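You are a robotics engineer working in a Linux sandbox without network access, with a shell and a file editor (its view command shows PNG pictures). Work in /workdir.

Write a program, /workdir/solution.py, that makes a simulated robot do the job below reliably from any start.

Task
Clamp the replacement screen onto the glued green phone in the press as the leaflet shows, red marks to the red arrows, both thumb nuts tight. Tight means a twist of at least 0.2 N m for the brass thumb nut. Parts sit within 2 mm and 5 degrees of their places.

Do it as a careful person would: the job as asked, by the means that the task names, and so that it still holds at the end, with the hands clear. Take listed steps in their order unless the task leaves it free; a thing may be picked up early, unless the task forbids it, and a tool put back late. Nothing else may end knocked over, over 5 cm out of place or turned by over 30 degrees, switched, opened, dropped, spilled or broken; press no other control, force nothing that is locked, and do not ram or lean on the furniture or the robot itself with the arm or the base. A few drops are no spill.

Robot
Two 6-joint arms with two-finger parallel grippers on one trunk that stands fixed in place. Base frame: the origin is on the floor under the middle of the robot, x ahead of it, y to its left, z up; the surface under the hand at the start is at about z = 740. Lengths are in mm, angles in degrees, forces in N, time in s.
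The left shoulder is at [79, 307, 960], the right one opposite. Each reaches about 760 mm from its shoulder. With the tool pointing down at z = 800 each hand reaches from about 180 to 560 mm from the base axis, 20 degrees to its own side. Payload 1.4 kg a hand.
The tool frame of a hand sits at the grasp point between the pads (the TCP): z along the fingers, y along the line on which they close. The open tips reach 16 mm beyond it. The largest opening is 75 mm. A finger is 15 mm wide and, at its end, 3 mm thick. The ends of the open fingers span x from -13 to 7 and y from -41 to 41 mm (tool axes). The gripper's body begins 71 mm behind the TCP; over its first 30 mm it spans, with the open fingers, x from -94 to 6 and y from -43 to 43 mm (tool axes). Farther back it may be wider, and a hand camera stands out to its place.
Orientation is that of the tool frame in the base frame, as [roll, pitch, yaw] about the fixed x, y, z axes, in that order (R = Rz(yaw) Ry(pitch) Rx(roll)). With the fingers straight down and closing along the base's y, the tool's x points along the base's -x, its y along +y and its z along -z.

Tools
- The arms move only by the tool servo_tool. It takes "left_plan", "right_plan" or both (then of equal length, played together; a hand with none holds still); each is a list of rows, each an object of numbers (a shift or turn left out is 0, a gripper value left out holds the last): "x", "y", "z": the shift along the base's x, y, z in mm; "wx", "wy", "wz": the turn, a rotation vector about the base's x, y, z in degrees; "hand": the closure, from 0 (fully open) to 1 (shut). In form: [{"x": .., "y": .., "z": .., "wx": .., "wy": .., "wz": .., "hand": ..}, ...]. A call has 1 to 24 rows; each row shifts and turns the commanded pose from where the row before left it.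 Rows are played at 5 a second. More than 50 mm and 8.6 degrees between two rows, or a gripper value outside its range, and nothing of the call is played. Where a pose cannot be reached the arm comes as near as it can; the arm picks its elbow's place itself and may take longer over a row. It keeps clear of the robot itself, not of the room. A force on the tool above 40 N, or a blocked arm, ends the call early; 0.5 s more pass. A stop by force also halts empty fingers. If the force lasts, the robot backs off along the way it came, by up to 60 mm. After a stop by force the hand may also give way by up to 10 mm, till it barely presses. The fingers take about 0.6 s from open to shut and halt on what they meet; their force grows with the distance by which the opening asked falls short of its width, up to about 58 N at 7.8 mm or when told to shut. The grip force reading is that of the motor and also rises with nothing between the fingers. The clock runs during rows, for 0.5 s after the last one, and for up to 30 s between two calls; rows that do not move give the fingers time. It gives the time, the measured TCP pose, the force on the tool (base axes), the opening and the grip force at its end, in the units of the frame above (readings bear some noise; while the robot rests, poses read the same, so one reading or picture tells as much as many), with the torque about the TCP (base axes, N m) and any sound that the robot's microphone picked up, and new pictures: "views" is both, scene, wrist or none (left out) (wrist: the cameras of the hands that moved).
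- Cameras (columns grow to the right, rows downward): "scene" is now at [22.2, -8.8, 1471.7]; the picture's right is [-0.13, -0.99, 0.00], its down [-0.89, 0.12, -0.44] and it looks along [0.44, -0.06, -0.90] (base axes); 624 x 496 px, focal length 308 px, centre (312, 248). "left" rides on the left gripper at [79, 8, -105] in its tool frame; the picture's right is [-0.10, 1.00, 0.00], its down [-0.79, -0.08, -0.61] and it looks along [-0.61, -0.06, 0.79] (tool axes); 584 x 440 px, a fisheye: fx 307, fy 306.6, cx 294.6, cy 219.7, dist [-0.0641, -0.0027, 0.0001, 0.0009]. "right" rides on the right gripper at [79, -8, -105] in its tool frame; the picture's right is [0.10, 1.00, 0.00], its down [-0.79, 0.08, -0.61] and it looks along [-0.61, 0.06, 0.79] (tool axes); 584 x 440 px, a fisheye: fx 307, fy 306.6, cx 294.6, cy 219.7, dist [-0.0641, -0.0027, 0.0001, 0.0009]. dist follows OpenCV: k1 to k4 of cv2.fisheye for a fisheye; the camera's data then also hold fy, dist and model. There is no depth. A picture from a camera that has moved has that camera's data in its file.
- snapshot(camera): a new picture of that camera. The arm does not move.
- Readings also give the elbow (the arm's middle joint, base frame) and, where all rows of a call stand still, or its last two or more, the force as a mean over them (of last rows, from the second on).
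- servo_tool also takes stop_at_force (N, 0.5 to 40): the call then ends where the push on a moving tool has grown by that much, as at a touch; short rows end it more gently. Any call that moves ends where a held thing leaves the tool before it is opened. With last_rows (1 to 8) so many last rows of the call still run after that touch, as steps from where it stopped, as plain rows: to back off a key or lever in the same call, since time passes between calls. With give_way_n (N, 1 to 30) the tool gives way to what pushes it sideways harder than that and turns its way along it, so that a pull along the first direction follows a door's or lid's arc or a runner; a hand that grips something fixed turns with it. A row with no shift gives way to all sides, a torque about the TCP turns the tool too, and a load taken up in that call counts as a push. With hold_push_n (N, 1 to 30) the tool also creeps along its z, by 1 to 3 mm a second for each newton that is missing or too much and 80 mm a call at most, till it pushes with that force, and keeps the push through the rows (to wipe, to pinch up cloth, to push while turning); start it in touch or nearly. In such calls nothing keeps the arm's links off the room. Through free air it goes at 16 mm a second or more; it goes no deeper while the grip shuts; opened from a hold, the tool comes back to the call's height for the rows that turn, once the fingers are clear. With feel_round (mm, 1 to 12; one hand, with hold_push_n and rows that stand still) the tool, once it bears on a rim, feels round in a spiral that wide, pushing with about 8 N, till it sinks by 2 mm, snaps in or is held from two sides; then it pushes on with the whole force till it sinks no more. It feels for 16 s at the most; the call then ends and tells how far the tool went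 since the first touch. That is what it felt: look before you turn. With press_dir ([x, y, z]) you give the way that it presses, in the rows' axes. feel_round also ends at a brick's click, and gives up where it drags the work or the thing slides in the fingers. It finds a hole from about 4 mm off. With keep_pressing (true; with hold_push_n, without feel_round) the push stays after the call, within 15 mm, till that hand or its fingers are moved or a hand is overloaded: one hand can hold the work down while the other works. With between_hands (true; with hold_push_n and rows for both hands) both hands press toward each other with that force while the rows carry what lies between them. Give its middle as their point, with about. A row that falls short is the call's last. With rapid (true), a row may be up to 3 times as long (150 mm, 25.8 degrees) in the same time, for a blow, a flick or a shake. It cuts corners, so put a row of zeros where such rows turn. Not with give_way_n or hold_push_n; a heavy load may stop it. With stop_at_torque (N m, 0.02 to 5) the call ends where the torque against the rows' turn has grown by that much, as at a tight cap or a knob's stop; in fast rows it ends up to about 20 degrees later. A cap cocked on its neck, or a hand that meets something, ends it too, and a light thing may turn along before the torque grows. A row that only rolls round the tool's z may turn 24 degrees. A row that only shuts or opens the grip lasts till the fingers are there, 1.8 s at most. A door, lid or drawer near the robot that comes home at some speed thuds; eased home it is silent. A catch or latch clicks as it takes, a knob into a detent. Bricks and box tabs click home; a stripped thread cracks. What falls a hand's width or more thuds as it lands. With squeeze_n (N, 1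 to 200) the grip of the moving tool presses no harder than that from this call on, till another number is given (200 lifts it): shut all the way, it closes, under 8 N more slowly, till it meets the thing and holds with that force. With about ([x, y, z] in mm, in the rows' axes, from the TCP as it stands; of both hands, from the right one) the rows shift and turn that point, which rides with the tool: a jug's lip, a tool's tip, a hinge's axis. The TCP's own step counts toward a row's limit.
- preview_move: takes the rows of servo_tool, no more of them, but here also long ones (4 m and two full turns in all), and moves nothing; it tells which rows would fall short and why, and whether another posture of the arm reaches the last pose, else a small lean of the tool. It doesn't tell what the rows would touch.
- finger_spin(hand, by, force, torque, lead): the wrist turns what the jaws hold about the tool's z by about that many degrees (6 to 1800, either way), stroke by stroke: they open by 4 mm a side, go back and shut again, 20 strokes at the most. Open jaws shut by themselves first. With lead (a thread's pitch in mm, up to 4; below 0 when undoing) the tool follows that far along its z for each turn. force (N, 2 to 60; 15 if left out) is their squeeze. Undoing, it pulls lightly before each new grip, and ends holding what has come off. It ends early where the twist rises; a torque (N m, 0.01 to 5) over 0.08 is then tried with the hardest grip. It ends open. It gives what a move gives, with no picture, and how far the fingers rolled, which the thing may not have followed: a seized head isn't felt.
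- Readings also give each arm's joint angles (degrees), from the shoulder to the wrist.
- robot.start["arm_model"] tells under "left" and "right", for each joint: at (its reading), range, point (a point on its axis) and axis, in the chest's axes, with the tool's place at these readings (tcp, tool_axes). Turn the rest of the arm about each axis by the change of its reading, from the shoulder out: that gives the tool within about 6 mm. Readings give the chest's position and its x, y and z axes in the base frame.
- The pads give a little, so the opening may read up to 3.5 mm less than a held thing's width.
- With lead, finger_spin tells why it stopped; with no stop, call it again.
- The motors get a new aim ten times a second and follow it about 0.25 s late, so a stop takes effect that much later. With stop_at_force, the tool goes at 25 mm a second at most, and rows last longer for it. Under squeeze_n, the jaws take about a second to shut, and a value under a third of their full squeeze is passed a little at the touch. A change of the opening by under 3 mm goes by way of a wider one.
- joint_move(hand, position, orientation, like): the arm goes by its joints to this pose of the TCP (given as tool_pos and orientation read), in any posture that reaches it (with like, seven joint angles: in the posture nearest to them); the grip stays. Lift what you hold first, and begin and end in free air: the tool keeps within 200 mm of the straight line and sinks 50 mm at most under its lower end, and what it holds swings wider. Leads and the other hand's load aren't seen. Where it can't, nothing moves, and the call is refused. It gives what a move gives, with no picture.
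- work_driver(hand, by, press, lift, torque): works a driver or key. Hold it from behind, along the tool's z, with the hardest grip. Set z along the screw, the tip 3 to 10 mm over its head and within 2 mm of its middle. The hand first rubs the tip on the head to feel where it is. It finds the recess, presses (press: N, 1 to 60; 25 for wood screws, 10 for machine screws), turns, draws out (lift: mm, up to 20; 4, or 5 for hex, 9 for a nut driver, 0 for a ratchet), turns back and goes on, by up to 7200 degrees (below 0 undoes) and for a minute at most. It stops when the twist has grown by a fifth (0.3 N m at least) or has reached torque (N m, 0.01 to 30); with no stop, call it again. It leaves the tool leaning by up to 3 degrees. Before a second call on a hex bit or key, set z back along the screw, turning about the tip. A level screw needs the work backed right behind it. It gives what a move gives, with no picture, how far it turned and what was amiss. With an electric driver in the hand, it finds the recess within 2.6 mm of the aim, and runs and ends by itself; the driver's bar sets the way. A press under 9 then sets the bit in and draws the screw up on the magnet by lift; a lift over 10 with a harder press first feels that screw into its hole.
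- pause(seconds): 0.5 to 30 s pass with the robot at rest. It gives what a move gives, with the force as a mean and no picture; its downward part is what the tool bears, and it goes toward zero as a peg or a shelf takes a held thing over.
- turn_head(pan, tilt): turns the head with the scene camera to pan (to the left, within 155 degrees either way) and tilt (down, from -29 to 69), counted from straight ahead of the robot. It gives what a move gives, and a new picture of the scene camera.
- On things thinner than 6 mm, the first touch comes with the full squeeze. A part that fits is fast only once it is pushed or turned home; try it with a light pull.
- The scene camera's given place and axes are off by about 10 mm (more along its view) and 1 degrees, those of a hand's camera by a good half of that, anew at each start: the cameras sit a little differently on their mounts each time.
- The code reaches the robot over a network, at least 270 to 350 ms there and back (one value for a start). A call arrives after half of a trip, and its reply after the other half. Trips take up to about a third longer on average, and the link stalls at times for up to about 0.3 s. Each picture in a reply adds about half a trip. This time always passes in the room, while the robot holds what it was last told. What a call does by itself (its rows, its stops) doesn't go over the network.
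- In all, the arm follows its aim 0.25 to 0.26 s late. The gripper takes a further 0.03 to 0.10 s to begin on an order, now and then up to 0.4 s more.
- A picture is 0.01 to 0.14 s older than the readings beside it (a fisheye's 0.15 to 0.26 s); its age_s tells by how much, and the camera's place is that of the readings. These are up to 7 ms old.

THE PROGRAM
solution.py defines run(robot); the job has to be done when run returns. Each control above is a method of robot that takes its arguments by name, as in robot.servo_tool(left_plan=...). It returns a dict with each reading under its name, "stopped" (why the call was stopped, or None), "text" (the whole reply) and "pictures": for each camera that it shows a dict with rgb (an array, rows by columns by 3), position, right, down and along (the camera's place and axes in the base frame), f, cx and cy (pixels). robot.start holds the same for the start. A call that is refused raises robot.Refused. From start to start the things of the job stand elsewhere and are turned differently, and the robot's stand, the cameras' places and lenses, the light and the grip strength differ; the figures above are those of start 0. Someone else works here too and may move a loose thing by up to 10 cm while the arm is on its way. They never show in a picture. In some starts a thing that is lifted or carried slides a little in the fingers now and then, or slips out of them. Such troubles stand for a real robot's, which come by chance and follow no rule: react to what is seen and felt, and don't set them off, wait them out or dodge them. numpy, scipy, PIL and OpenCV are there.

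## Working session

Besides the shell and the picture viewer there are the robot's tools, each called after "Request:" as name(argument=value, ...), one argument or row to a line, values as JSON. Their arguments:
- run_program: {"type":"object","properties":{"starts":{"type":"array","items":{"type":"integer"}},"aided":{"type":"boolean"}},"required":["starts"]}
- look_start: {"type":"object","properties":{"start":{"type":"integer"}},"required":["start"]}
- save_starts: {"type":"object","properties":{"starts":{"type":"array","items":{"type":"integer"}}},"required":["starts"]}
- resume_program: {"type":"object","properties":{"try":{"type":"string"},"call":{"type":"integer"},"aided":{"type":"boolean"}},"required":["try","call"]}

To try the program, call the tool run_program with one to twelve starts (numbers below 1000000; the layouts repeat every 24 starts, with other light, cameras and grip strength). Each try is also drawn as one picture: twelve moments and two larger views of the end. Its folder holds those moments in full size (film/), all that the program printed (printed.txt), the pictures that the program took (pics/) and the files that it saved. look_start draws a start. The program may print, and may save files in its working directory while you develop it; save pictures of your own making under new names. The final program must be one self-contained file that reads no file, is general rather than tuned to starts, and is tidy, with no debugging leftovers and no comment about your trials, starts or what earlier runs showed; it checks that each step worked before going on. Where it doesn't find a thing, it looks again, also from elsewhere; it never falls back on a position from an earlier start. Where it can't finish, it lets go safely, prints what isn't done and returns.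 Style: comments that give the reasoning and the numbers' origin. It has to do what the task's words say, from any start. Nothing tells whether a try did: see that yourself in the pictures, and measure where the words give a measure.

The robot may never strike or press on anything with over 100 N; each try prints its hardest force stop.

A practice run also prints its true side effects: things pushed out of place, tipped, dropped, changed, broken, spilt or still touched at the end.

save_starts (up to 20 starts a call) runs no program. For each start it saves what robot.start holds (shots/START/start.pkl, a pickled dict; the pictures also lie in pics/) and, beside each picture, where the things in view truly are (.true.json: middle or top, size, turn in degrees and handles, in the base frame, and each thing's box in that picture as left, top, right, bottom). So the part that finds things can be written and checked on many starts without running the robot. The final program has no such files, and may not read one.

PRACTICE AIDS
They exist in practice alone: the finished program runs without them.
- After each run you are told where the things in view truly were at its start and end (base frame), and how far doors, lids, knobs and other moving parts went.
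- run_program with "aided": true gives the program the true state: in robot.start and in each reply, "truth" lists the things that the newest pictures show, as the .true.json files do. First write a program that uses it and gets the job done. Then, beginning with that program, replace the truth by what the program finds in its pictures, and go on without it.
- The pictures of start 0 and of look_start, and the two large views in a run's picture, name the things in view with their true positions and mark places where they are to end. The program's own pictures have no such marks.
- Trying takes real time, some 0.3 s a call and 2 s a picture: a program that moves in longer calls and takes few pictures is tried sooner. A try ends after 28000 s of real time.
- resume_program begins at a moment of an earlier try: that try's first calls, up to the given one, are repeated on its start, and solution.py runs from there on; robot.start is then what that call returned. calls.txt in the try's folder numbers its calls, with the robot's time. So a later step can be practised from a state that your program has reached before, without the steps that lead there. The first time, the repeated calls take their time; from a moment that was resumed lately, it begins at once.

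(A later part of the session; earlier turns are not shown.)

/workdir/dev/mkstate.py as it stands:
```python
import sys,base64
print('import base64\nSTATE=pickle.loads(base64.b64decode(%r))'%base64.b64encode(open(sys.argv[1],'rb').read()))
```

View /workdir/runs/060_start136/film.png

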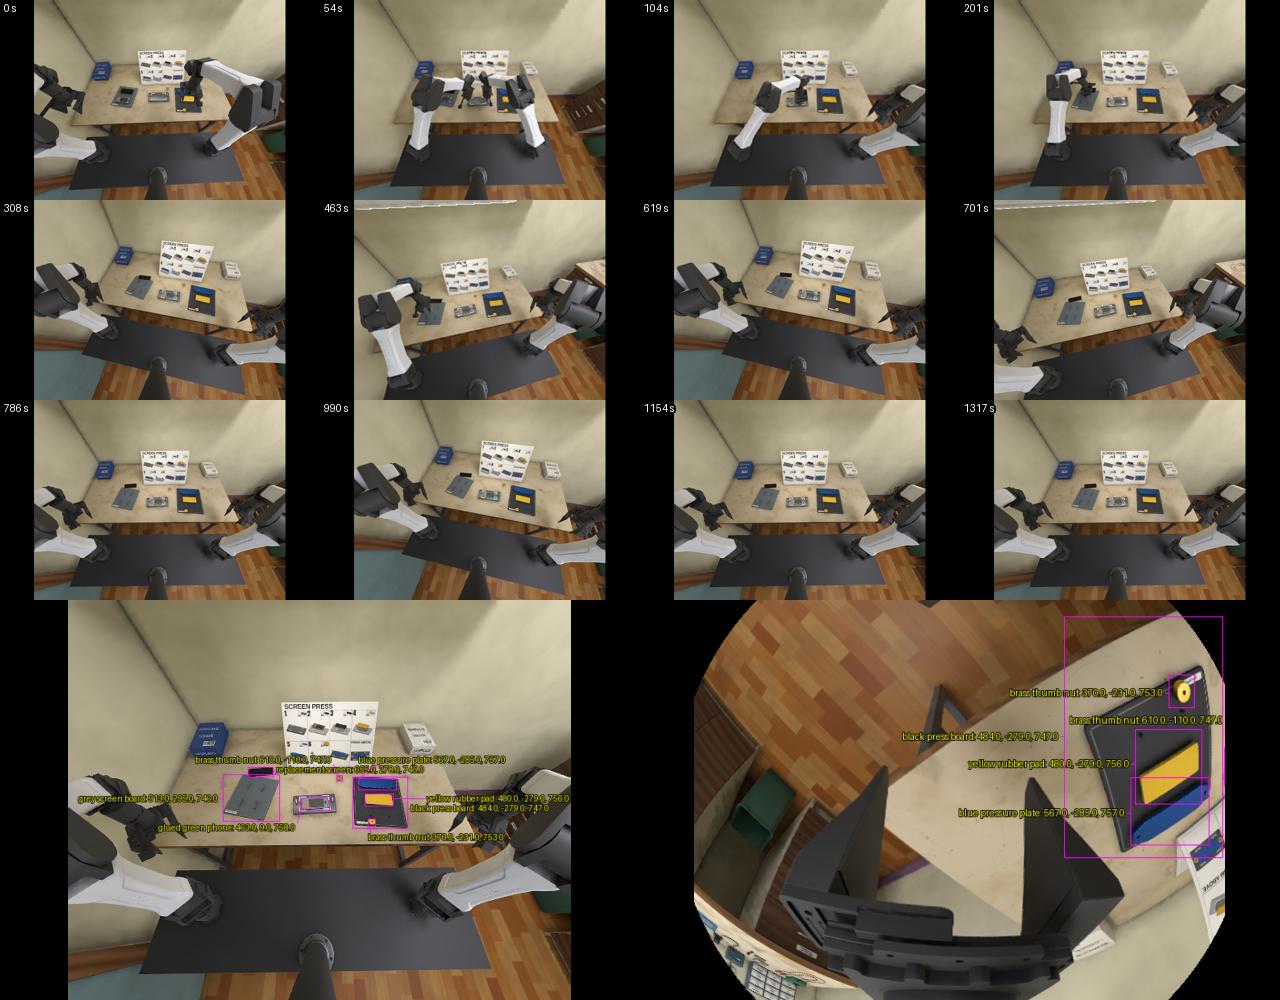

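View /workdir/runs/060_start142/film.png

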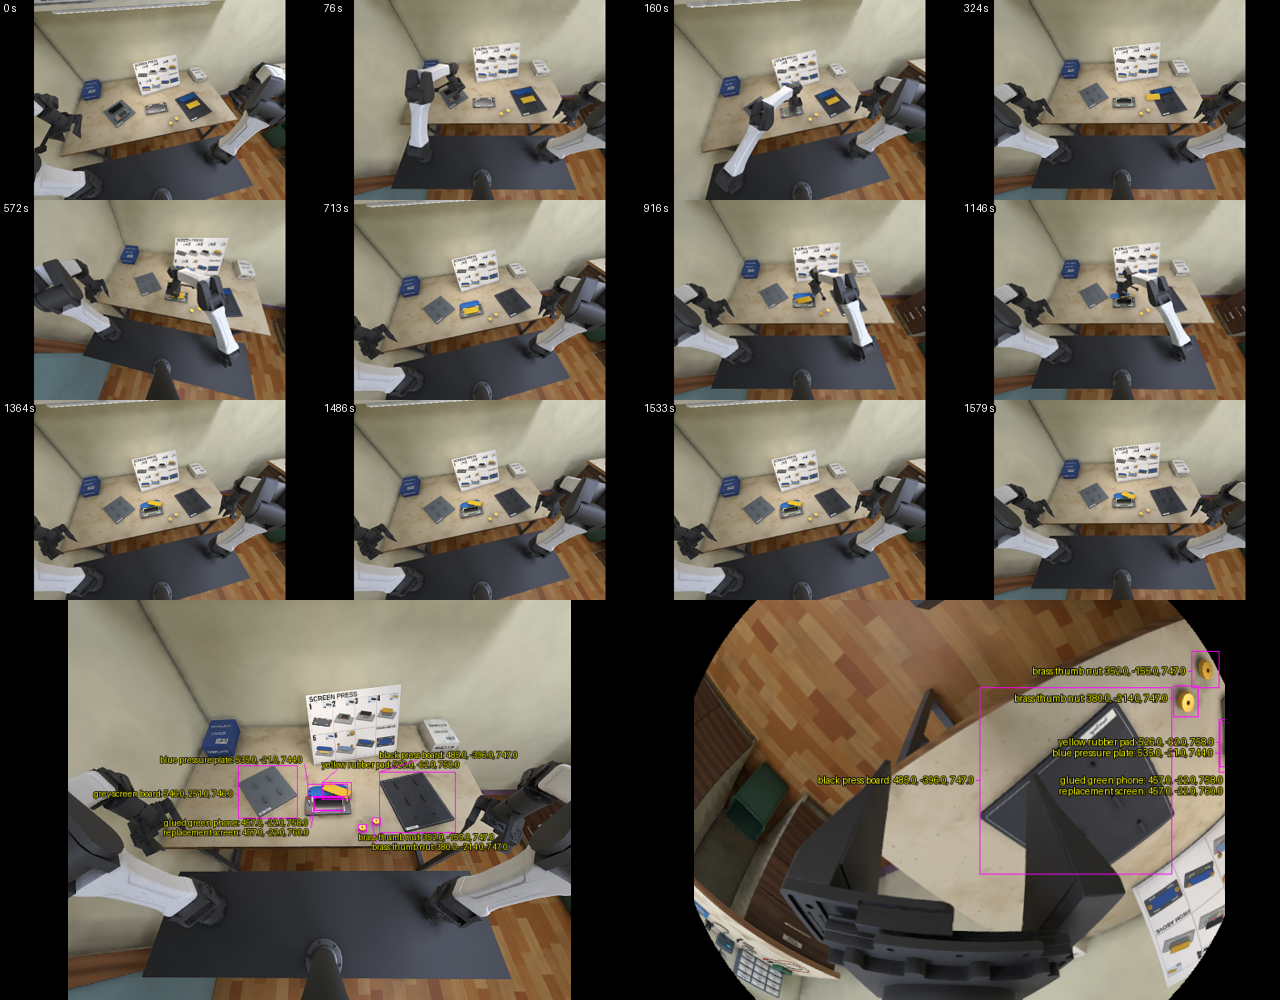

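```bash
cd /workdir && ls src dev && wc -l src/* && cat dev/final.py dev/build.sh && sed -n 60,620p solution.py
```

```text
dev:
a1.py
a10.py
a11.py
a12.py
a13.py
a14.py
a15.py
a16.py
a17.py
a18.py
a19.py
a2.py
a20.py
a21.py
a22.py
a23.py
a24.py
a25.py
a26.py
a27.py
a28.py
a29.py
a3.py
a30.py
a31.py
a32.py
a33.py
a34.py
a35.py
a36.py
a37.py
a38.py
a39.py
a4.py
a40.py
a41.py
a42.py
a43.py
a44.py
a45.py
a46.py
a47.py
a48.py
a49.py
a5.py
a50.py
a51.py
a52.py
a53.py
a54.py
a55.py
a56.py
a57.py
a58.py
a59.py
a6.py
a60.py
a61.py
a62.py
a63.py
a64.py
a7.py
a8.py
a9.py
ba.py
base.py
build.sh
dbg.py
e1.py
e10.py
e11.py
e12.py
e13.py
e14.py
e2.py
e20.py
e21.py
e22.py
e23.py
e24.py
e25.py
e26.py
e27.py
e28.py
e3.py
e4.py
e5.py
e6.py
e7.py
e8.py
e9.py
ed1.py
ed2.py
ed3.py
ed4.py
ed5.py
ed6.py
fake.py
final.py
k1.py
k2.py
k3.py
kin.py
l2.sh
lg.sh
lib.py
lint.py
low.py
mk25.py
mk26.py
mkstate.py
mont.py
nl.sh
ov.py
p30.py
p31.py
p32.py
p33.py
p34.py
p35.py
p36.py
p37.py
p38.py
p39.py
p40.py
p41.py
p42.py
p43.py
p44.py
p45.py
p46.py
p47.py
p48.py
p49.py
p50.py
p51.py
p52.py
p53.py
p54.py
p55.py
press0.pkl
res.py
sh.sh
show.py
st.py
sub.py
surveys.pkl
tb.sh
vis0.py
vis1.py

src:
00_doc.py
10_geom.py
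20_things.py
30_vision.py
40_arm.py
50_job.py
60_steps.py
70_run.py
   15 src/00_doc.py
  112 src/10_geom.py
  162 src/20_things.py
  163 src/30_vision.py
  307 src/40_arm.py
  376 src/50_job.py
  610 src/60_steps.py
   18 src/70_run.py
 1763 total
import glob,re
parts=[''.join(l for l in open(f) if not l.rstrip().endswith('#DEV')).strip('\n') for f in sorted(glob.glob('/workdir/src/[0-8]*.py'))]
open('/workdir/solution.py','w').write(parts[0]+'\n'+'\n\n\n'.join(parts[1:])+'\n')
#!/bin/bash
# build.sh [state.pkl] : dev build
cd /workdir
(for f in src/[1-8]*.py; do cat $f; echo; done; cat dev/dbg.py; [ -n "$1" ] && python dev/mkstate.py $1; cat dev/${2:-e20}.py) > solution.py
python -m py_compile solution.py && python -m pyflakes solution.py 2>/dev/null | head

def to_step(m):
    return np.r_[m[:3, 3], Rotation.from_matrix(m[:3, :3]).as_rotvec(degrees=True)]


def step_map(m):
    """The matrix that rewrites a small step given in frame m as one in m's parent frame."""
    out = np.kron(np.eye(2), m[:3, :3])
    out[:3, 3:] = np.radians(np.cross(m[:3, 3], m[:3, :3].T).T)
    return out


def slopes_of(function, at):
    """The Jacobian, by small differences."""
    return np.array([function(at + step) - function(at) for step in np.eye(len(at)) * .01]).T / .01


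def yaw_of(m):
    return np.degrees(np.arctan2(m[1, 0], m[0, 0]))


def tilt_of(m):
    return np.degrees(np.arccos(np.clip(m[2, 2], -1, 1)))


def flat(x, y, z, yaw=0.0):
    return shift(x, y, z) @ turn('z', yaw)


def level(m, height=None):
    """The same pose without its tilt, and at another height if one is given."""
    return flat(*m[:2, 3], m[2, 3] if height is None else height, yaw_of(m))


def wrap(degrees):
    return (degrees + 180) % 360 - 180


def apart(a, b):
    """Level distance between two poses."""
    return float(np.hypot(*(a[:2, 3] - b[:2, 3])))


def direction(a, b):
    """The yaw that points from one pose to another."""
    x, y = b[:2, 3] - a[:2, 3]
    return np.degrees(np.arctan2(y, x))


def shadow(points, eye):
    """Where the lines of sight to some points pass through the plane z = 0."""
    return eye[:2] + (points - eye)[..., :2] * eye[2] / (eye[2] - points[..., 2:])


def on_plane(plane, camera, thing):
    """Where a thing appears to be, in a plane's x and y."""
    return shadow((inv(plane) @ thing)[:3, 3], (inv(plane) @ camera)[:3, 3])


def hull_of(*clouds):
    """The area, seen from above, that some point clouds span."""
    return cv2.convexHull(np.vstack(clouds)[:, :2].astype('f4'))


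def outside(area, place):
    """How far a pose lies outside an area; below 0 within it."""
    return -cv2.pointPolygonTest(area, place[:2, 3].tolist(), True)


# ---------------------------------------------------------------- the things
# Sizes were measured in close pictures. Each thing's frame has its origin in the middle of its
# top face and x along its length; the red marks and the red arrows are at the -x end.

TABLE = 740.0           # height of the table, as the robot's description gives it
BOARD_TOP = TABLE + 6   # both boards are 6 mm thick ...
RIB_TOP = TABLE + 13    # ... and carry each part on two ribs, 7 mm high
PRESS_TOP = TABLE + 14.5
RIB_X, RIB_WIDTH = 35.5, 8.0
STUD_X, STUD_TOP, PLATE_TOP = 78.0, 36.5, 21.0           # in the press's frame
NUT_HEIGHT, NUT_HEAD, NUT_RADIUS, HUB_RADIUS = 15.0, 9.0, 13.4, 6.0     # a knurled head on a narrower hub

# An outline is looked for in the mix of red, green and blue in which its inside is the brighter.
MIXES = {'light': (.33, .33, .33), 'dark': (-.4, -.4, -.2), 'red': (1, -.5, -.5), 'green': (-.5, 1, -.5),
         'not green': (.5, -1, .5), 'yellow': (.5, .5, -1), 'blue': (-1, 0, 1), 'not blue': (0, -.5, -.5),
         'glass': (-.4, -.4, -.2), 'brass': (.5, .5, -1), 'steel': (1, 0, -1)}
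RED, GLASS, BRASS, STEEL = map(list(MIXES).index, ('red', 'glass', 'brass', 'steel'))


def mixed(rgb, mix):
    grey = rgb @ np.array(list(MIXES.values())[mix], 'f4')
    if mix not in (BRASS, STEEL):
        return grey
    # Bare metal mirrors the room, from near black to near white: only its hue is to be trusted.
    return (np.maximum if mix == BRASS else np.minimum)(grey, 0) * 170 / (rgb.max(-1) + 30)


def box(x0, x1, y0, y1, radius=0.0):
    """Corners of a rectangle, anticlockwise, rounded if a radius is given."""
    r = radius
    middles = [(x1 - r, y1 - r), (x0 + r, y1 - r), (x0 + r, y0 + r), (x1 - r, y0 + r)]
    return np.array([(x + r * np.cos(a), y + r * np.sin(a)) for k, (x, y) in enumerate(middles)
                     for a in np.radians(90 * k + np.linspace(0, 90, 4 if r else 1))])


def circle(x, y, radius, corners=12):
    a = np.linspace(0, 2 * np.pi, corners, endpoint=False)
    return (x, y) + radius / np.cos(np.pi / corners) * np.c_[np.cos(a), np.sin(a)]


def outline(corners, mix, z=0.0, wall=0.0, spacing=3.0):
    """Sample points along a level outline: place, direction, mix, height of the wall below."""
    corners = np.array(corners, float)
    if cv2.contourArea(corners.astype('f4'), True) < 0:
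        corners = corners[::-1]
    samples = []
    for a, b in zip(corners, np.roll(corners, -1, 0)):
        length = np.linalg.norm(b - a)
        count = max(1, int(length / spacing))
        for t in (np.arange(count) + .5) / count:
            samples.append([*(a + t * (b - a)), z, *(b - a) / length, 0, list(MIXES).index(mix), wall])
    return samples


class Shape:
    """What the cameras can see of a thing: its rim, its thickness and its edges."""

    def __init__(self, name, rim, height, samples):
        self.name, self.rim, self.height = name, np.array(rim, float), height
        self.length, self.width = np.ptp(self.rim, axis=0)
        self.samples = samples = np.array(samples, float)
        self.points, self.along = samples[:, :3], samples[:, 3:6]
        self.mix, self.wall = samples[:, 6].astype(int), samples[:, 7]

    def at(self, place):
        """The thing's body, as a point cloud, when it has that pose."""
        top = np.array(outline(self.rim, 'light', spacing=6))[:, :3]
        return carry(place, np.r_[top, top - (0, 0, self.height)])


def press_shape():
    rim = box(-95, 95, -46, 46, 6)
    edges = outline(rim, 'dark', -.7, 14, 6)
    corner = np.array([(34, 37.5), (68, 37.5), (68, 12.5), (63, 12.5), (63, 30.5), (34, 30.5)])
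    for side in (-1, 1):
        edges += outline(corner * (1, side), 'light', 4) + outline(corner * (-1, side), 'light', 4)
        edges += outline([(-91, 28.2 * side), (-91, 39.8 * side), (-78.4, 34 * side)], 'red', .1)
    return Shape('press', rim, 15, edges)


def phone_shape():
    rim = box(-62.2, 61.8, -29.5, 29.5, 7)
    return Shape('phone', rim, 7,
                 outline(rim, 'green', 0, 6) + outline(box(-60.4, 60, -27.7, 27.7, 5), 'not green', -.7)
                 + outline(box(-46.5, -29.4, -22.8, 2.9), 'red', -2.2) + outline(box(-57, -53.3, -7, 7), 'red', -2.2)
                 + outline(box(-24.7, 41.5, -21.8, 21.8), 'dark', -2.2) + outline(box(45.8, 52.4, -7, 7), 'dark', -2.2))


def screen_shapes():
    """The whole screen, and only its red mark, slit and lens, which show on any background."""
    rim = box(-60, 60, -27.5, 27.5, 5)
    marks = (outline(box(-58.1, -49.45, -23.4, -10.7), 'red', spacing=1.5)
             + outline(box(-55, -53.35, -6.4, 6.4), 'light', spacing=1.5)
             + outline(circle(-54.15, 14.75, 1.3), 'light'))
    return Shape('screen', rim, 2, outline(rim, 'glass', 0, 2) + marks), Shape("screen's mark", rim, 2, marks)


def pad_shape():
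    rim = box(-58.8, 58.8, -26.8, 26.8, 5)
    return Shape('pad', rim, 6, outline(rim, 'yellow', -.4, 5.2))


def plate_shape():
    half = np.array([(61.3, -26.9), (87.7, -13), (87.7, 13), (61.3, 26.9)])
    rim = np.r_[half, -half]
    holes = [outline(circle(x, 0, 4), 'not blue') for x in (-STUD_X, STUD_X)]
    return Shape('plate', rim, 8, outline(rim, 'blue', 0, 8) + holes[0] + holes[1])


def nut_shape():
    rim = circle(0, 0, NUT_RADIUS, 36)
    return Shape('nut', rim, NUT_HEIGHT, outline(rim, 'brass', -.4, NUT_HEAD) + outline(circle(0, 0, 3, 8), 'dark'))


def nut_silhouette(lie, eye):
    """How a nut with this pose appears from there, drawn on the plane z = 0."""
    def cylinder(radius, height):
        return hull_of(shadow(carry(lie, [(x, y, z) for x, y in circle(0, 0, radius, 36) for z in (0, -height)]), eye))

    head, hub = cylinder(NUT_RADIUS, NUT_HEAD), cylinder(HUB_RADIUS, NUT_HEIGHT)
    samples = [sample for one, other in ((head, hub), (hub, head))
               for sample in outline(one[:, 0], 'brass', spacing=1.5) if outside(other, shift(*sample[:2])) > 0]
    return Shape('nut', head[:, 0], NUT_HEIGHT, samples)


def nut_top_shape():
    """Only the hole and the far rim, seen from -x: over the press the near wall mirrors the plate."""
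    rim = circle(0, 0, NUT_RADIUS, 36)
    hole = np.array(outline(circle(0, 0, 2.8, 10), 'brass')) * (1, 1, 1, -1, -1, 1, 1, 1)
    return Shape("nut's top", rim, NUT_HEIGHT, [*hole, *(s for s in outline(rim, 'brass', -.4) if s[0] > -3)])


def stud_shape():
    """A stud as it shows against the plate, on an upright plane (y up) through its hole's near edge."""
    rim = np.r_[[(-3, 9)], circle(0, 3, 2.9)[6:], [(3, 3), (3, 9)]]
    return Shape('stud', rim, 0, [sample for sample in outline(rim, 'steel', spacing=1) if sample[1] < 9])


def board_shape(name, length, width):
    rim = box(-length / 2, length / 2, -width / 2, width / 2, 8)
    return Shape(name, rim, 6, outline(rim, 'dark', -.5, 5, 6))


def finger_shape(opening):
    """The silhouette of both fingers in the tool frame: up the outside, over the tip, down the back."""
    line = np.array([(4.8, 24.9, -67), (7.2, 23.1, -50.1), (7, 7.5, -12.3), (6.9, 2.65, 15.8), (6, 0, 15.3),
                     (-4.4, 0, 15.4), (-16.7, -.1, 1), (-54.8, 2.5, -41)]) + (0, opening / 2, 0)
    samples = []
    for side in (1, -1):
        for a, b, count in zip(line * (1, side, 1), line[1:] * (1, side, 1), (5, 14, 14, 3, 4, 10, 14)):
            for t in np.linspace(0, 1, count + 4)[2:-2]:
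                samples.append([*(a + t * (b - a)), *side * (b - a) / np.linalg.norm(b - a),
                                list(MIXES).index('dark'), 0])
    return Shape('fingers', line[:, :2], 0, samples)


PRESS, STUD, NUT, NUT_TOP = press_shape(), stud_shape(), nut_shape(), nut_top_shape()
PHONE, PAD, PLATE = phone_shape(), pad_shape(), plate_shape()
SCREEN, SCREEN_MARKS = screen_shapes()
GREY_BOARD, BLACK_BOARD = board_shape('grey board', 190, 220), board_shape('black board', 220, 260)


# ---------------------------------------------------------------- pictures

class Fit:
    """A thing's pose in a camera's frame, how sure it is, and how well the edges agree."""

    def __init__(self, seen, information, hits, visible):
        self.seen, self.information, self.hits = seen, information, hits
        self.share = hits / max(visible, 1)


class Picture:
    def __init__(self, shot):
        self.rgb = shot['rgb'].astype('f4')
        axes = np.array([shot['right'], shot['down'], shot['along']]).T
        self.camera = pose(shot['position'], Rotation.from_matrix(axes).as_matrix())
        self.focal = np.array([shot['f'], shot.get('fy', shot['f'])])
        self.centre = np.array([shot['cx'], shot['cy']])
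        self.dist = shot.get('dist')
        # The lens blurs light, not grey values: only with the gamma undone does an edge stay put.
        self.light = 255 * (self.rgb / 255) ** 2.2
        self.hidden = np.ones(self.rgb.shape[:2], 'u1')
        self.hidden[3:-3, 3:-3] = 0
        if self.dist is not None:       # a fisheye's picture ends 300 px from its centre
            rows, columns = np.indices(self.hidden.shape)
            self.hidden[np.hypot(columns - self.centre[0], rows - self.centre[1]) > 300] = 1

    def pixels(self, points):
        """Where points given in the camera's frame lie in the picture."""
        if self.dist is None:
            return points[..., :2] / np.maximum(points[..., 2:], 1) * self.focal + self.centre
        radius = np.linalg.norm(points[..., :2], axis=-1, keepdims=True) + 1e-9
        angle = np.arctan2(radius, points[..., 2:])
        bent = angle * np.polyval([*self.dist[::-1], 1], angle ** 2)
        return points[..., :2] / radius * bent * self.focal + self.centre

    @staticmethod
    def sample(image, pixels, how=cv2.INTER_LINEAR):
        return cv2.remap(image, pixels.astype('f4'), None, how, borderMode=cv2.BORDER_REPLICATE)

    def mask(self, covers):
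        """The pixels that are lost to the picture's border or to bodies (point clouds) in the way."""
        hidden = np.zeros_like(self.hidden)
        for points in covers:
            cv2.fillConvexPoly(hidden, cv2.convexHull(self.pixels(points).round().astype('i4')), 1)
        return cv2.dilate(hidden, np.ones((5, 5), 'u1')) | self.hidden

    def edges_of(self, shape, seen):
        """A shape's edges for this view: a wall that faces the camera shows its foot as well."""
        foot = shape.points - shape.wall[:, None] * (0, 0, 1)
        facing = ((inv(seen)[:3, 3] - shape.points) * np.cross(shape.along, (0, 0, 1))).sum(1) > 0
        top_px, normal = self.normals(seen, shape.points, shape.along)
        wall_px = facing * np.abs(((self.pixels(carry(seen, foot)) - top_px) * normal).sum(1))
        # The two edges of a wall under 3 px wide blur into one, about halfway down.
        blurred = (wall_px > 0) & (wall_px < 3)
        top = np.where(blurred[:, None], (shape.points + foot) / 2, shape.points)
        both = wall_px >= 3
        weight = np.where(blurred, 1 / (1 + wall_px ** 2), np.where(both, .5, 1))
        mirrored = both & (shape.mix == BRASS)      # nothing sure parts a brass wall from its top
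        return (np.r_[top, foot[both]], np.r_[shape.along, shape.along[both]],
                np.r_[shape.mix, shape.mix[both]], np.r_[weight * ~mirrored, weight[both]])
< truncated lines 470-490 >
...-.5 * (ticks[6:-6] / reach) ** 2), 1)
        rows = np.arange(len(px))
        near = best[:, None] + 6 + np.arange(-4, 5)
        slope = light[rows[:, None], near - 1] - light[rows[:, None], near + 1]
        slope = np.maximum(slope - .4 * slope.max(1, keepdims=True), 1e-9)
        found = (fall[rows, best] > 4) & (best > 0) & (best < fall.shape[1] - 1)
        return (slope * ticks[near]).sum(1) / slope.sum(1), found

    def fit(self, shape, start, expected, spread, covers=(), reaches=(6, 4, 3, 2, 2)):
        """Draws a shape's edges onto the picture's. spread: covariance of a step from `expected`."""
        hidden, prior, seen = self.mask(covers), np.linalg.inv(spread), start
        for reach in reaches:
            points, along, mix, weight = self.edges_of(shape, seen)
            px, normal = self.normals(seen, points, along)
            visible = self.sample(hidden, px[None], cv2.INTER_NEAREST)[0] == 0
            offset, found = self.find_edges(px, normal, mix, reach)
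            found &= visible
            slopes = np.array([((self.pixels(carry(seen @ from_step(step), points)) - px) * normal).sum(1)
                               for step in np.eye(6) * .01]).T / .01
            strayed, step = to_step(inv(expected) @ seen), np.zeros(6)
            for scale in np.geomspace(reach, reach / 5, 5):     # outliers lose their say by and by
                say = found * weight / (1 + ((offset - slopes @ step) / scale) ** 2)
                information = slopes.T @ (slopes * say[:, None])
                step = np.linalg.solve(information + prior, slopes.T @ (say * offset) - prior @ strayed)
            seen = seen @ from_step(step)
        hit = found & (np.abs(offset - slopes @ step) < np.where(mix == BRASS, 1.6, .8))    # hues bleed
        return Fit(seen, information, weight[hit].sum(), weight[visible].sum())

    def from_above(self, plane, half_x, half_y, cell, covers=()):
        """The picture laid flat on a plane (given in the camera's frame); columns run along its x."""
        x, y = np.meshgrid(np.arange(-half_x, half_x, cell), np.arange(-half_y, half_y, cell))
        px = self.pixels(carry(plane, np.dstack([x, y, 0 * x])))
        return (self.sample(self.rgb, px, cv2.INTER_CUBIC),
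                self.sample(self.mask(covers), px, cv2.INTER_NEAREST) == 0)

    def search(self, shape, plane, reach, yaws, cell, scales=(1,), covers=()):
        """Slides a shape's edges over a plane. Gives the best score (0 to 1) and its pose."""
        spots = {yaw: shadow(carry(turn('z', yaw), shape.points), inv(plane)[:3, 3]) for yaw in yaws}
        size = int(np.abs(list(spots.values())).max() * max(scales) / cell) + 2
        half = (np.ceil(np.array(reach) / cell) + size) * cell
        image, visible = self.from_above(plane, *half, cell, covers)
        used, slopes = sorted(set(shape.mix)), []
        for m in used:
            dy, dx = np.gradient(cv2.GaussianBlur(mixed(image, m), (0, 0), 1))
            # Above some 3 grey values a cell only the edge's direction counts, so the light doesn't.
            # Red marks are small, but show even where glass mirrors a lamp: clear ones count threefold.
            worth, faint = (3, 14) if m == RED else (1, 3)
            slopes += [(worth * d * visible / np.sqrt(dx ** 2 + dy ** 2 + faint ** 2)).astype('f4') for d in (dx, dy)]
        layer = 2 * np.searchsorted(used, shape.mix)
        best = (-1, plane)
        for scale in scales:
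            for yaw in yaws:
                column, row = (spots[yaw] * scale / cell + size).round().astype(int).T
                inward = carry(turn('z', yaw + 90), shape.along)
                pattern = np.zeros((len(slopes), 2 * size + 1, 2 * size + 1), 'f4')
                np.add.at(pattern, (layer, row, column), inward[:, 0])
                np.add.at(pattern, (layer + 1, row, column), inward[:, 1])
                scores = sum(cv2.matchTemplate(s, p, cv2.TM_CCORR) for s, p in zip(slopes, pattern))
                _, score, _, where = cv2.minMaxLoc(scores / len(layer))
                if score > best[0]:
                    seen = plane @ flat(*((np.array(where) + size) * cell - half), 0, yaw)
                    seen[:3, 3] /= scale        # what looks larger is nearer
                    best = (score, seen)
        return best

    def nut_spots(self, plane, reach, covers=()):
        """Scores and poses of nut-sized discs that are yellower or brighter than all around them."""
        cell = 1.5
        image, visible = self.from_above(plane, *reach, cell, covers)
        red, green, blue = cv2.split(cv2.GaussianBlur(image, (0, 0), 2 / cell))
        looks = np.dstack([np.maximum(green - blue, 0) * 200 / (red + 30), np.minimum(red, green) * .6])

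        def shifted(by):
            return np.roll(looks, np.round(by / cell).astype(int), (0, 1))

        steps = [np.maximum(shifted(8 * way) - shifted(21 * way), 0).sum(2) for way in circle(0, 0, 1)]
        hole = np.min([shifted(7 * way)[..., 1] for way in circle(0, 0, 1, 6)], 0) - looks[..., 1]
        # The leaflet shows nuts too, but in front of those lies paper, which is paler than the table.
        hue, light = np.median(looks[visible], 0)
        paper = cv2.blur(((looks[..., 0] < .6 * hue) & (looks[..., 1] > light)).astype('f4'), (40, 60), anchor=(34, 30))
        scores = (np.sort(steps, 0)[:3].mean(0) + np.clip(hole, -15, 15)) * (visible & (red >= blue) & (paper < .25))
        peaks = np.argwhere((scores == cv2.dilate(scores, np.ones((25, 25)))) & (scores > 20))
        return [(scores[tuple(peak)], plane @ shift(*(peak[::-1] * cell - reach))) for peak in peaks]


# ---------------------------------------------------------------- the arms
# Joints in this program's order: azimuth, shoulder, elbow, wrist pitch, wrist swing, roll.
# Link lengths and ranges are those of robot.start['arm_model'], the ranges less a margin.

UPPER_ARM, FOREARM, WRIST, HAND = 264.0, np.array([-60, 0, 245]), 74.0, np.array([44, 0, 166.3])
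JOINT_LIMITS = np.array([140, 115, 165, 86.5, 80, 117])
FINGERTIP = np.array([1, 0, 15.4])      # middle of the flat tips, 11 mm long, in the tool frame
CLEAR = PRESS_TOP + STUD_TOP + 26       # a nut just set on stands 7 mm over its stud; the arm sags by 10
# Friction lets each joint trail its aim by about this much (degrees), going up and going down.
LAGS = np.array([(.2, .7, .3, .28, .38, .35), (-.2, -1.05, -.25, -.3, -.38, -.35)])
SCATTER = .12                           # degrees by which a joint that slips stops short or beyond
FOLD = np.array([0, -.49, 1, -.51, 0, 0])       # the bend of the elbow that moves the tool least


def pinch(place, depth, yaw, tilt=0.0, lean=0.0):
    """The tool pose in which the fingertips' lowest corner is `depth` under a pose's origin. With no
    yaw the camera is on its -x side; tilt lowers the camera; lean raises one finger over the other."""
    middle = place @ shift(z=5.5 * np.sin(np.radians(tilt)) - depth)
    return middle @ turn('z', yaw) @ turn('x', lean) @ turn('y', 180 - tilt) @ shift(*-FINGERTIP)


def over(tool, height):
    return shift(z=height) @ tool


def aloft(tool):
    """A tool pose, raised so that the fingers and what they hold clear the studs."""
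    return over(tool, max(0, CLEAR - carry(tool, FINGERTIP)[2]))


class Arm:
    """One arm. `joints` are the motors' readings; `offsets` is what the pictures say must be added
    to them to get the true posture; `anchor` shifts the result so that both arms and the scene camera
    agree on where the press is. Moves are queued as rows; Body.play sends them."""

    def __init__(self, name, start):
        self.name, self.side = name, 1 if name == 'left' else -1
        self.root, self.anchor = shift(60, 300 * self.side, start['chest position'][2]), np.eye(4)
        self.rows, self.droop = [], 0.0
        # The shape in the fingers, its pose in the tool frame, and the tool's pose as it was taken.
        self.load = self.held = self.taken_at = None
        # Six joint offsets (degrees) and x, y and yaw of the thing last watched, with their covariance.
        self.belief, self.doubt, self.watched = np.zeros(9), np.diag([1, 1, 2, 4, 4, 4, 1, 1, 1.]), None
        self.aim = self.joints = self.last_learned = self.posture(start)
        self.read(start)
        self.mount = inv(self.tool) @ Picture(start['pictures'][name]).camera

    offsets = property(lambda self: self.belief[:6])
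    lags = property(lambda self: LAGS + (0, self.droop, 0, 0, 0, 0))
    foot = property(lambda self: self.anchor @ self.root)
    tool = property(lambda self: self.true_tool(self.joints))
    tips = property(lambda self: self.tool @ shift(*FINGERTIP))
    camera = property(lambda self: self.tool @ self.mount)

    def posture(self, reply):
        a = reply[self.name + '_joint angles']
        q = np.array([-self.side * a[0], a[1], a[3], a[4], self.side * (90 - a[5]), -self.side * a[6]])
        # The angles come in tenths of a degree, nearly 1 mm at the tool; its place is read finer.
        rest = reply[self.name + '_tool_pos'] - self.tool_at(q)[:3, 3]
        return q + np.linalg.pinv(self.levers(q)) @ rest

    def read(self, reply):
        q = self.posture(reply)
        # The readings scatter by up to 0.8 mm at the tool, which on a stretched arm is a degree of
        # FOLD. Within that, the elbow is taken to be where its aim and its friction leave it.
        likely, most = np.clip(self.joints, *self.aim - self.lags), .8 / np.linalg.norm(self.levers(q) @ FOLD)
        self.joints = self.goal = q + .8 * np.clip((likely - q)[2], -most, most) * FOLD
        self.opening = reply[self.name + '_gripper_width']
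        self.force, self.torque = np.array(reply[self.name + '_force']), np.array(reply[self.name + '_torque'])

    def note_droop(self):
        """In free air the shoulder trails by one of its two lags; the weight that it bears shifts both."""
        excess = min((self.aim - self.joints - self.lags)[:, 1], key=abs)
        self.droop = np.clip(self.droop + .6 * excess, -.7, .7)

    def tool_at(self, q):
        return (self.root @ turn('z', q[0]) @ shift(20) @ turn('y', q[1]) @ shift(z=UPPER_ARM)
                @ turn('y', q[2]) @ shift(*FOREARM) @ turn('y', q[3]) @ shift(z=WRIST)
                @ turn('x', q[4]) @ turn('z', q[5]) @ shift(*HAND))

    def levers(self, q):
        """How far each joint shifts the tool, in mm a degree."""
        return slopes_of(lambda q: self.tool_at(q)[:3, 3], q)

    def lowered(self, q, by):
        """The posture in which the shoulder alone has lowered the tool by so many mm."""
        return q - (0, by / self.levers(q)[2, 1], 0, 0, 0, 0)

    def true_tool(self, q):
        return self.anchor @ self.tool_at(q + self.offsets)

    def solve(self, tool):
        """The readings at which the tool truly has this pose, and the arm's length to spare (mm)."""
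        hand = inv(self.foot) @ tool @ shift(*-HAND)
        azimuth = np.degrees(np.arctan2(hand[1, 3], hand[0, 3]))
        hand = shift(-20) @ turn('z', -azimuth) @ hand
        pitch, swing = np.degrees([np.arctan2(hand[0, 2], hand[2, 2]) % (2 * np.pi), np.arcsin(-hand[1, 2])])
        roll = yaw_of(turn('x', -swing) @ turn('y', -pitch) @ hand)
        out, _, up = hand[:3, 3] - turn('y', pitch)[:3, 2] * WRIST
        span, forearm = np.hypot(out, up), np.linalg.norm(FOREARM)
        # The elbow is never quite straightened: what is too far is only pointed at.
        bend = np.arccos(np.clip((span ** 2 - UPPER_ARM ** 2 - forearm ** 2) / (2 * UPPER_ARM * forearm), -1, .988))
        shoulder = np.degrees(np.arctan2(out, up) - np.arctan2(np.sin(bend), UPPER_ARM / forearm + np.cos(bend)))
        elbow = np.degrees(bend - np.arctan2(FOREARM[0], FOREARM[2]))
        q = np.array([azimuth, shoulder, elbow, pitch - shoulder - elbow, swing, roll])
        return q - self.offsets, UPPER_ARM + forearm - span

    def reaches(self, *tools, margin=4):
        """Whether the hand gets to all these poses and over them, with so many mm of arm to spare."""
        postures = map(self.solve, [*tools, *map(aloft, tools)])
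        return all(spare > margin and (np.abs(q) < JOINT_LIMITS).all() for q, spare in postures)

    def bearing(self, place):
        return direction(self.foot, place)

    def go(self, tool, pace=1.0):
        """Queues a move by the joints. pace: the share of the longest row that is allowed."""
        goal, spare = self.solve(tool)
        if spare < -15 or (np.abs(goal) > JOINT_LIMITS + 6).any():
            raise Trouble(f'the {self.name} hand cannot reach {tool[:3, 3].round()}')
        return self.go_joints(np.clip(goal, -JOINT_LIMITS, JOINT_LIMITS), pace)

    def rise(self):
        """Straight up, gently at first."""
        tool = self.true_tool(self.goal)
        if carry(tool, FINGERTIP)[2] < CLEAR - 14:
            self.go(over(tool, 12), .2)
        return self.go(aloft(tool))

    def travel(self, tool):
        """Up, across and down to a pose; with a load at half pace, so that it is never flung."""
        self.rise().go(aloft(tool), .5 if self.load else .99)
        return self.go(tool, .3) if carry(tool, FINGERTIP)[2] < CLEAR else self

    def go_joints(self, goal, pace=1.0):
        # Each joint is aimed beyond its goal by its lag. In small moves one that has stuck with
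        # more than that keeps some of the excess, and one that is to stay keeps what it has.
        gap, lag, (up, down) = goal - self.goal, self.aim - self.goal, self.lags
        if np.abs(gap).max() > 3:
            lag = np.clip(lag, down, up)
        lag = np.select([gap > .02, gap < -.02],
                        [np.clip(lag, up, up + LAGS[0]), np.clip(lag, down + LAGS[1], down)], lag)
        self.goal = goal
        return self.aim_at(np.clip(goal + lag, -JOINT_LIMITS - .8, JOINT_LIMITS + .8), pace)

    def aim_at(self, aim, pace):
        for count in itertools.count(1):
            ahead = np.linspace(1, 0, count + 1) ** (1 if pace >= 1 else 1.7)   # slow moves ease out
            tools = [self.tool_at(aim + share * (self.aim - aim)) for share in ahead]
            # The robot takes shifts in tenths of a mm; between rounded places that error doesn't add up.
            steps = np.array([np.r_[(b.round(1) - a.round(1))[:3, 3], to_step(b @ inv(a))[3:]]
                              for a, b in zip(tools, tools[1:])])
            if (np.linalg.norm(steps.reshape(-1, 2, 3), axis=2) < np.array([49, 8.5]) * pace).all():
                break
        self.rows += [dict(zip(('x', 'y', 'z', 'wx', 'wy', 'wz'), step.tolist())) for step in steps]
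        self.aim = aim
        return self

    def slacken(self):
        """Takes back what the aim lies beyond the arm's place; else any jolt makes it slip there."""
        return self.aim_at(self.joints + self.lags.mean(0), .3)

    def sink(self, by):
        """Lowers the tool by the shoulder alone. The other joints are eased, so that friction holds them."""
        goal = self.lowered(self.joints, by)
```

```bash
cd /workdir && sed -n 150,307p src/40_arm.py
```

```text
            # The robot takes shifts in tenths of a mm; between rounded places that error doesn't add up.
            steps = np.array([np.r_[(b.round(1) - a.round(1))[:3, 3], to_step(b @ inv(a))[3:]]
                              for a, b in zip(tools, tools[1:])])
            if (np.linalg.norm(steps.reshape(-1, 2, 3), axis=2) < np.array([49, 8.5]) * pace).all():
                break
        self.rows += [dict(zip(('x', 'y', 'z', 'wx', 'wy', 'wz'), step.tolist())) for step in steps]
        self.aim = aim
        return self

    def slacken(self):
        """Takes back what the aim lies beyond the arm's place; else any jolt makes it slip there."""
        return self.aim_at(self.joints + self.lags.mean(0), .3)

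    def sink(self, by):
        """Lowers the tool by the shoulder alone. The other joints are eased, so that friction holds them."""
        goal = self.lowered(self.joints, by)
        self.goal, aim = goal, np.where(goal == self.joints, (self.aim + goal) / 2, goal + self.lags[0])
        return self.aim_at(aim, .07)

    def wait(self, rows=1):
        self.rows += [{} for _ in range(rows)]
        return self

    def open_to(self, width, rows=1):
        """Queues an opening (mm) and so many rows for the fingers to get there."""
        self.rows.append({'hand': float(np.clip(1 - width / 75, 0, 1))})
        return self.wait(rows - 1)

    def grips(self, width):
        """Whether shut fingers have halted on a thing that wide; the pads give by up to 3.5 mm."""
        return width - 3.5 < self.opening < width + 2

    def covers(self):
        """The fingers and the gripper's body, as point clouds in the camera's frame."""
        finger = np.r_[finger_shape(self.opening).points[:64], [(-55, self.opening / 2, -67)]]
        body = np.array(outline(box(-94, 6, -50, 50), 'dark', -66, spacing=10))[:, :3]
        return [carry(inv(self.mount), cloud)
                for cloud in (finger, finger * (1, -1, 1), np.r_[body, body - (0, 0, 50)])]

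    def find_mount(self, picture):
        """The camera sits some millimetres off its given place; its view of the fingers tells where."""
        fingers, given = finger_shape(self.opening), inv(self.mount)
        into_tool = step_map(self.mount)
        spread = into_tool @ np.diag(np.square([4, 4, 10, .3, .3, .3])) @ into_tool.T
        fits = [picture.fit(fingers, shift(x, y, z) @ given, given, spread, reaches=(10, 6, 3, 2))
                for x in (-8, 0, 8) for y in (-8, 0, 8) for z in (-14, 0, 14)]
        best = max(fits, key=lambda fit: fit.hits)
        return picture.fit(fingers, best.seen, given, spread)

    def learn(self, shape, fit, height):
        """A Kalman step: a thing at rest lies level at a known height and stays where it is."""
        def miss(belief):
            seen = self.tool_at(self.joints + belief[:6]) @ self.mount @ fit.seen
            return to_step(inv(flat(*belief[6:8], height, belief[8])) @ seen)

        # The links bend with the posture: about 0.3 degrees between far ones.
        travel = np.linalg.norm((self.joints - self.last_learned) * (.3, 1, 1, 1, 1, .3))
        self.doubt[:6, :6] += np.eye(6) * min(travel / 60, 1) * .3 ** 2
        self.last_learned = self.joints
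        for anew in (shape is not self.watched, True):
            belief, doubt = self.belief.copy(), self.doubt.copy()
            if anew:
                where = inv(self.anchor) @ self.camera @ fit.seen
                belief[6:] = *where[:2, 3], yaw_of(where)
                doubt[6:], doubt[:, 6:] = 0, 0
                doubt[6:, 6:] = np.eye(3) * 1e4
            slopes, off = slopes_of(miss, belief), miss(belief)
            # Noise: half a pixel on the edges, 0.08 degrees of play in the gears, and the sizes' errors.
            noise = (np.linalg.inv(fit.information * 4 + np.eye(6) * 1e-4)
                     + slopes[:, :6] @ slopes[:, :6].T * .08 ** 2 + np.diag(np.square([.3, .3, .5, .3, .3, .15])))
            weight = np.linalg.inv(slopes @ doubt @ slopes.T + noise)
            if off @ weight @ off < 30:     # else the thing has moved, or is not lying as thought
                gain = doubt @ slopes.T @ weight
                self.belief, self.doubt, self.watched = belief - gain @ off, doubt - gain @ slopes @ doubt, shape
                return


class Body:
    """The robot: sends the arms' rows and keeps their readings up to date."""

    def __init__(self, robot):
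        self.robot = robot
        self.arms = self.left, self.right = Arm('left', robot.start), Arm('right', robot.start)

    def take(self, reply):
        for arm in self.arms:
            arm.read(reply)
        return reply

    def play(self, **options):
        """Plays what is queued, both arms at once."""
        count = max(len(arm.rows) for arm in self.arms)
        plans = {arm: arm.wait(count - len(arm.rows)).rows for arm in self.arms if arm.rows}
        for arm in plans:
            arm.rows = []
        for first in range(0, count, 24):
            rows = {arm.name + '_plan': plan[first:first + 24] for arm, plan in plans.items()}
            reply = self.take(self.robot.servo_tool(**rows, **options))
            if reply['stopped'] or 'out of reach' in reply['text']:
                self.retake_aims()
                raise Trouble(f"a move ended early ({reply['stopped'] or 'out of reach'})")

    def retake_aims(self):
        """Rows count from the commanded poses, which a stop leaves unknown; joint_move sets them anew."""
        for arm in self.arms:
            arm.aim, tool = arm.joints, arm.tool_at(arm.joints)
            angles = Rotation.from_matrix(tool[:3, :3]).as_euler('xyz', degrees=True).tolist()
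            try:
                self.take(self.robot.joint_move(hand=arm.name, position=tool[:3, 3].tolist(), orientation=angles))
            except self.robot.Refused:
                pass    # the reading is within a few millimetres of it, which settle makes up for

    def nudge(self, arm, error):
        """Queues one correction, unless all is within its limit. error: a posture's errors over their limits."""
        arm.note_droop()
        now, slopes = error(arm.joints), slopes_of(error, arm.joints)
        if np.abs(now).max() < 1:
            return False

        def plan(used):     # each joint that moves adds its scatter, so as few as will do are moved
            moved = slopes * used
            step = np.linalg.solve(moved.T @ moved + .05 * np.eye(6), moved.T @ now)
            rest = now - moved @ step
            return (max(np.abs(rest).max(), .75), rest @ rest + np.square(moved * SCATTER).sum()), step

        plans = [plan(used) for used in itertools.product((0, 1), repeat=6) if any(used)]
        arm.go_joints(arm.joints - min(plans, key=lambda plan: plan[0])[1])
        return True

    def settle(self, arm, tool, sideways=1.5, height=1.5, tries=6):
        """Corrects the aim, in free air, till the fingertips are within so many mm of a pose's.
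        Tells whether they have come to within twice that."""
        def error(q):       # a turn about the vertical counts by what it does 60 mm away, a tilt by 30
            now = arm.true_tool(q)
            off = np.r_[carry(now, FINGERTIP) - carry(tool, FINGERTIP), to_step(now @ inv(tool))[3:]]
            return off / (sideways, sideways, height, 2 * height, 2 * height, sideways)

        self.play()
        while tries and self.nudge(arm, error):
            arm.wait()
            self.play()
            tries -= 1
        return np.abs(error(arm.joints)).max() < 2

    def shut(self, squeeze, *arms):
        for arm in arms:
            arm.slacken().open_to(0, 3)
        self.play(squeeze_n=squeeze)

    def bear_down(self, arm, **options):
        """Lets the robot lower the tool till it pushes with 3 N; the soft wrist yields to more."""
        plan = {arm.name + '_plan': [{}] * 12}
        self.take(self.robot.servo_tool(**plan, hold_push_n=3, press_dir=[0, 0, -1], **options))
        arm.aim = arm.joints

    def picture(self, camera):
        return Picture(self.robot.snapshot(camera=camera)['pictures'][camera])
```

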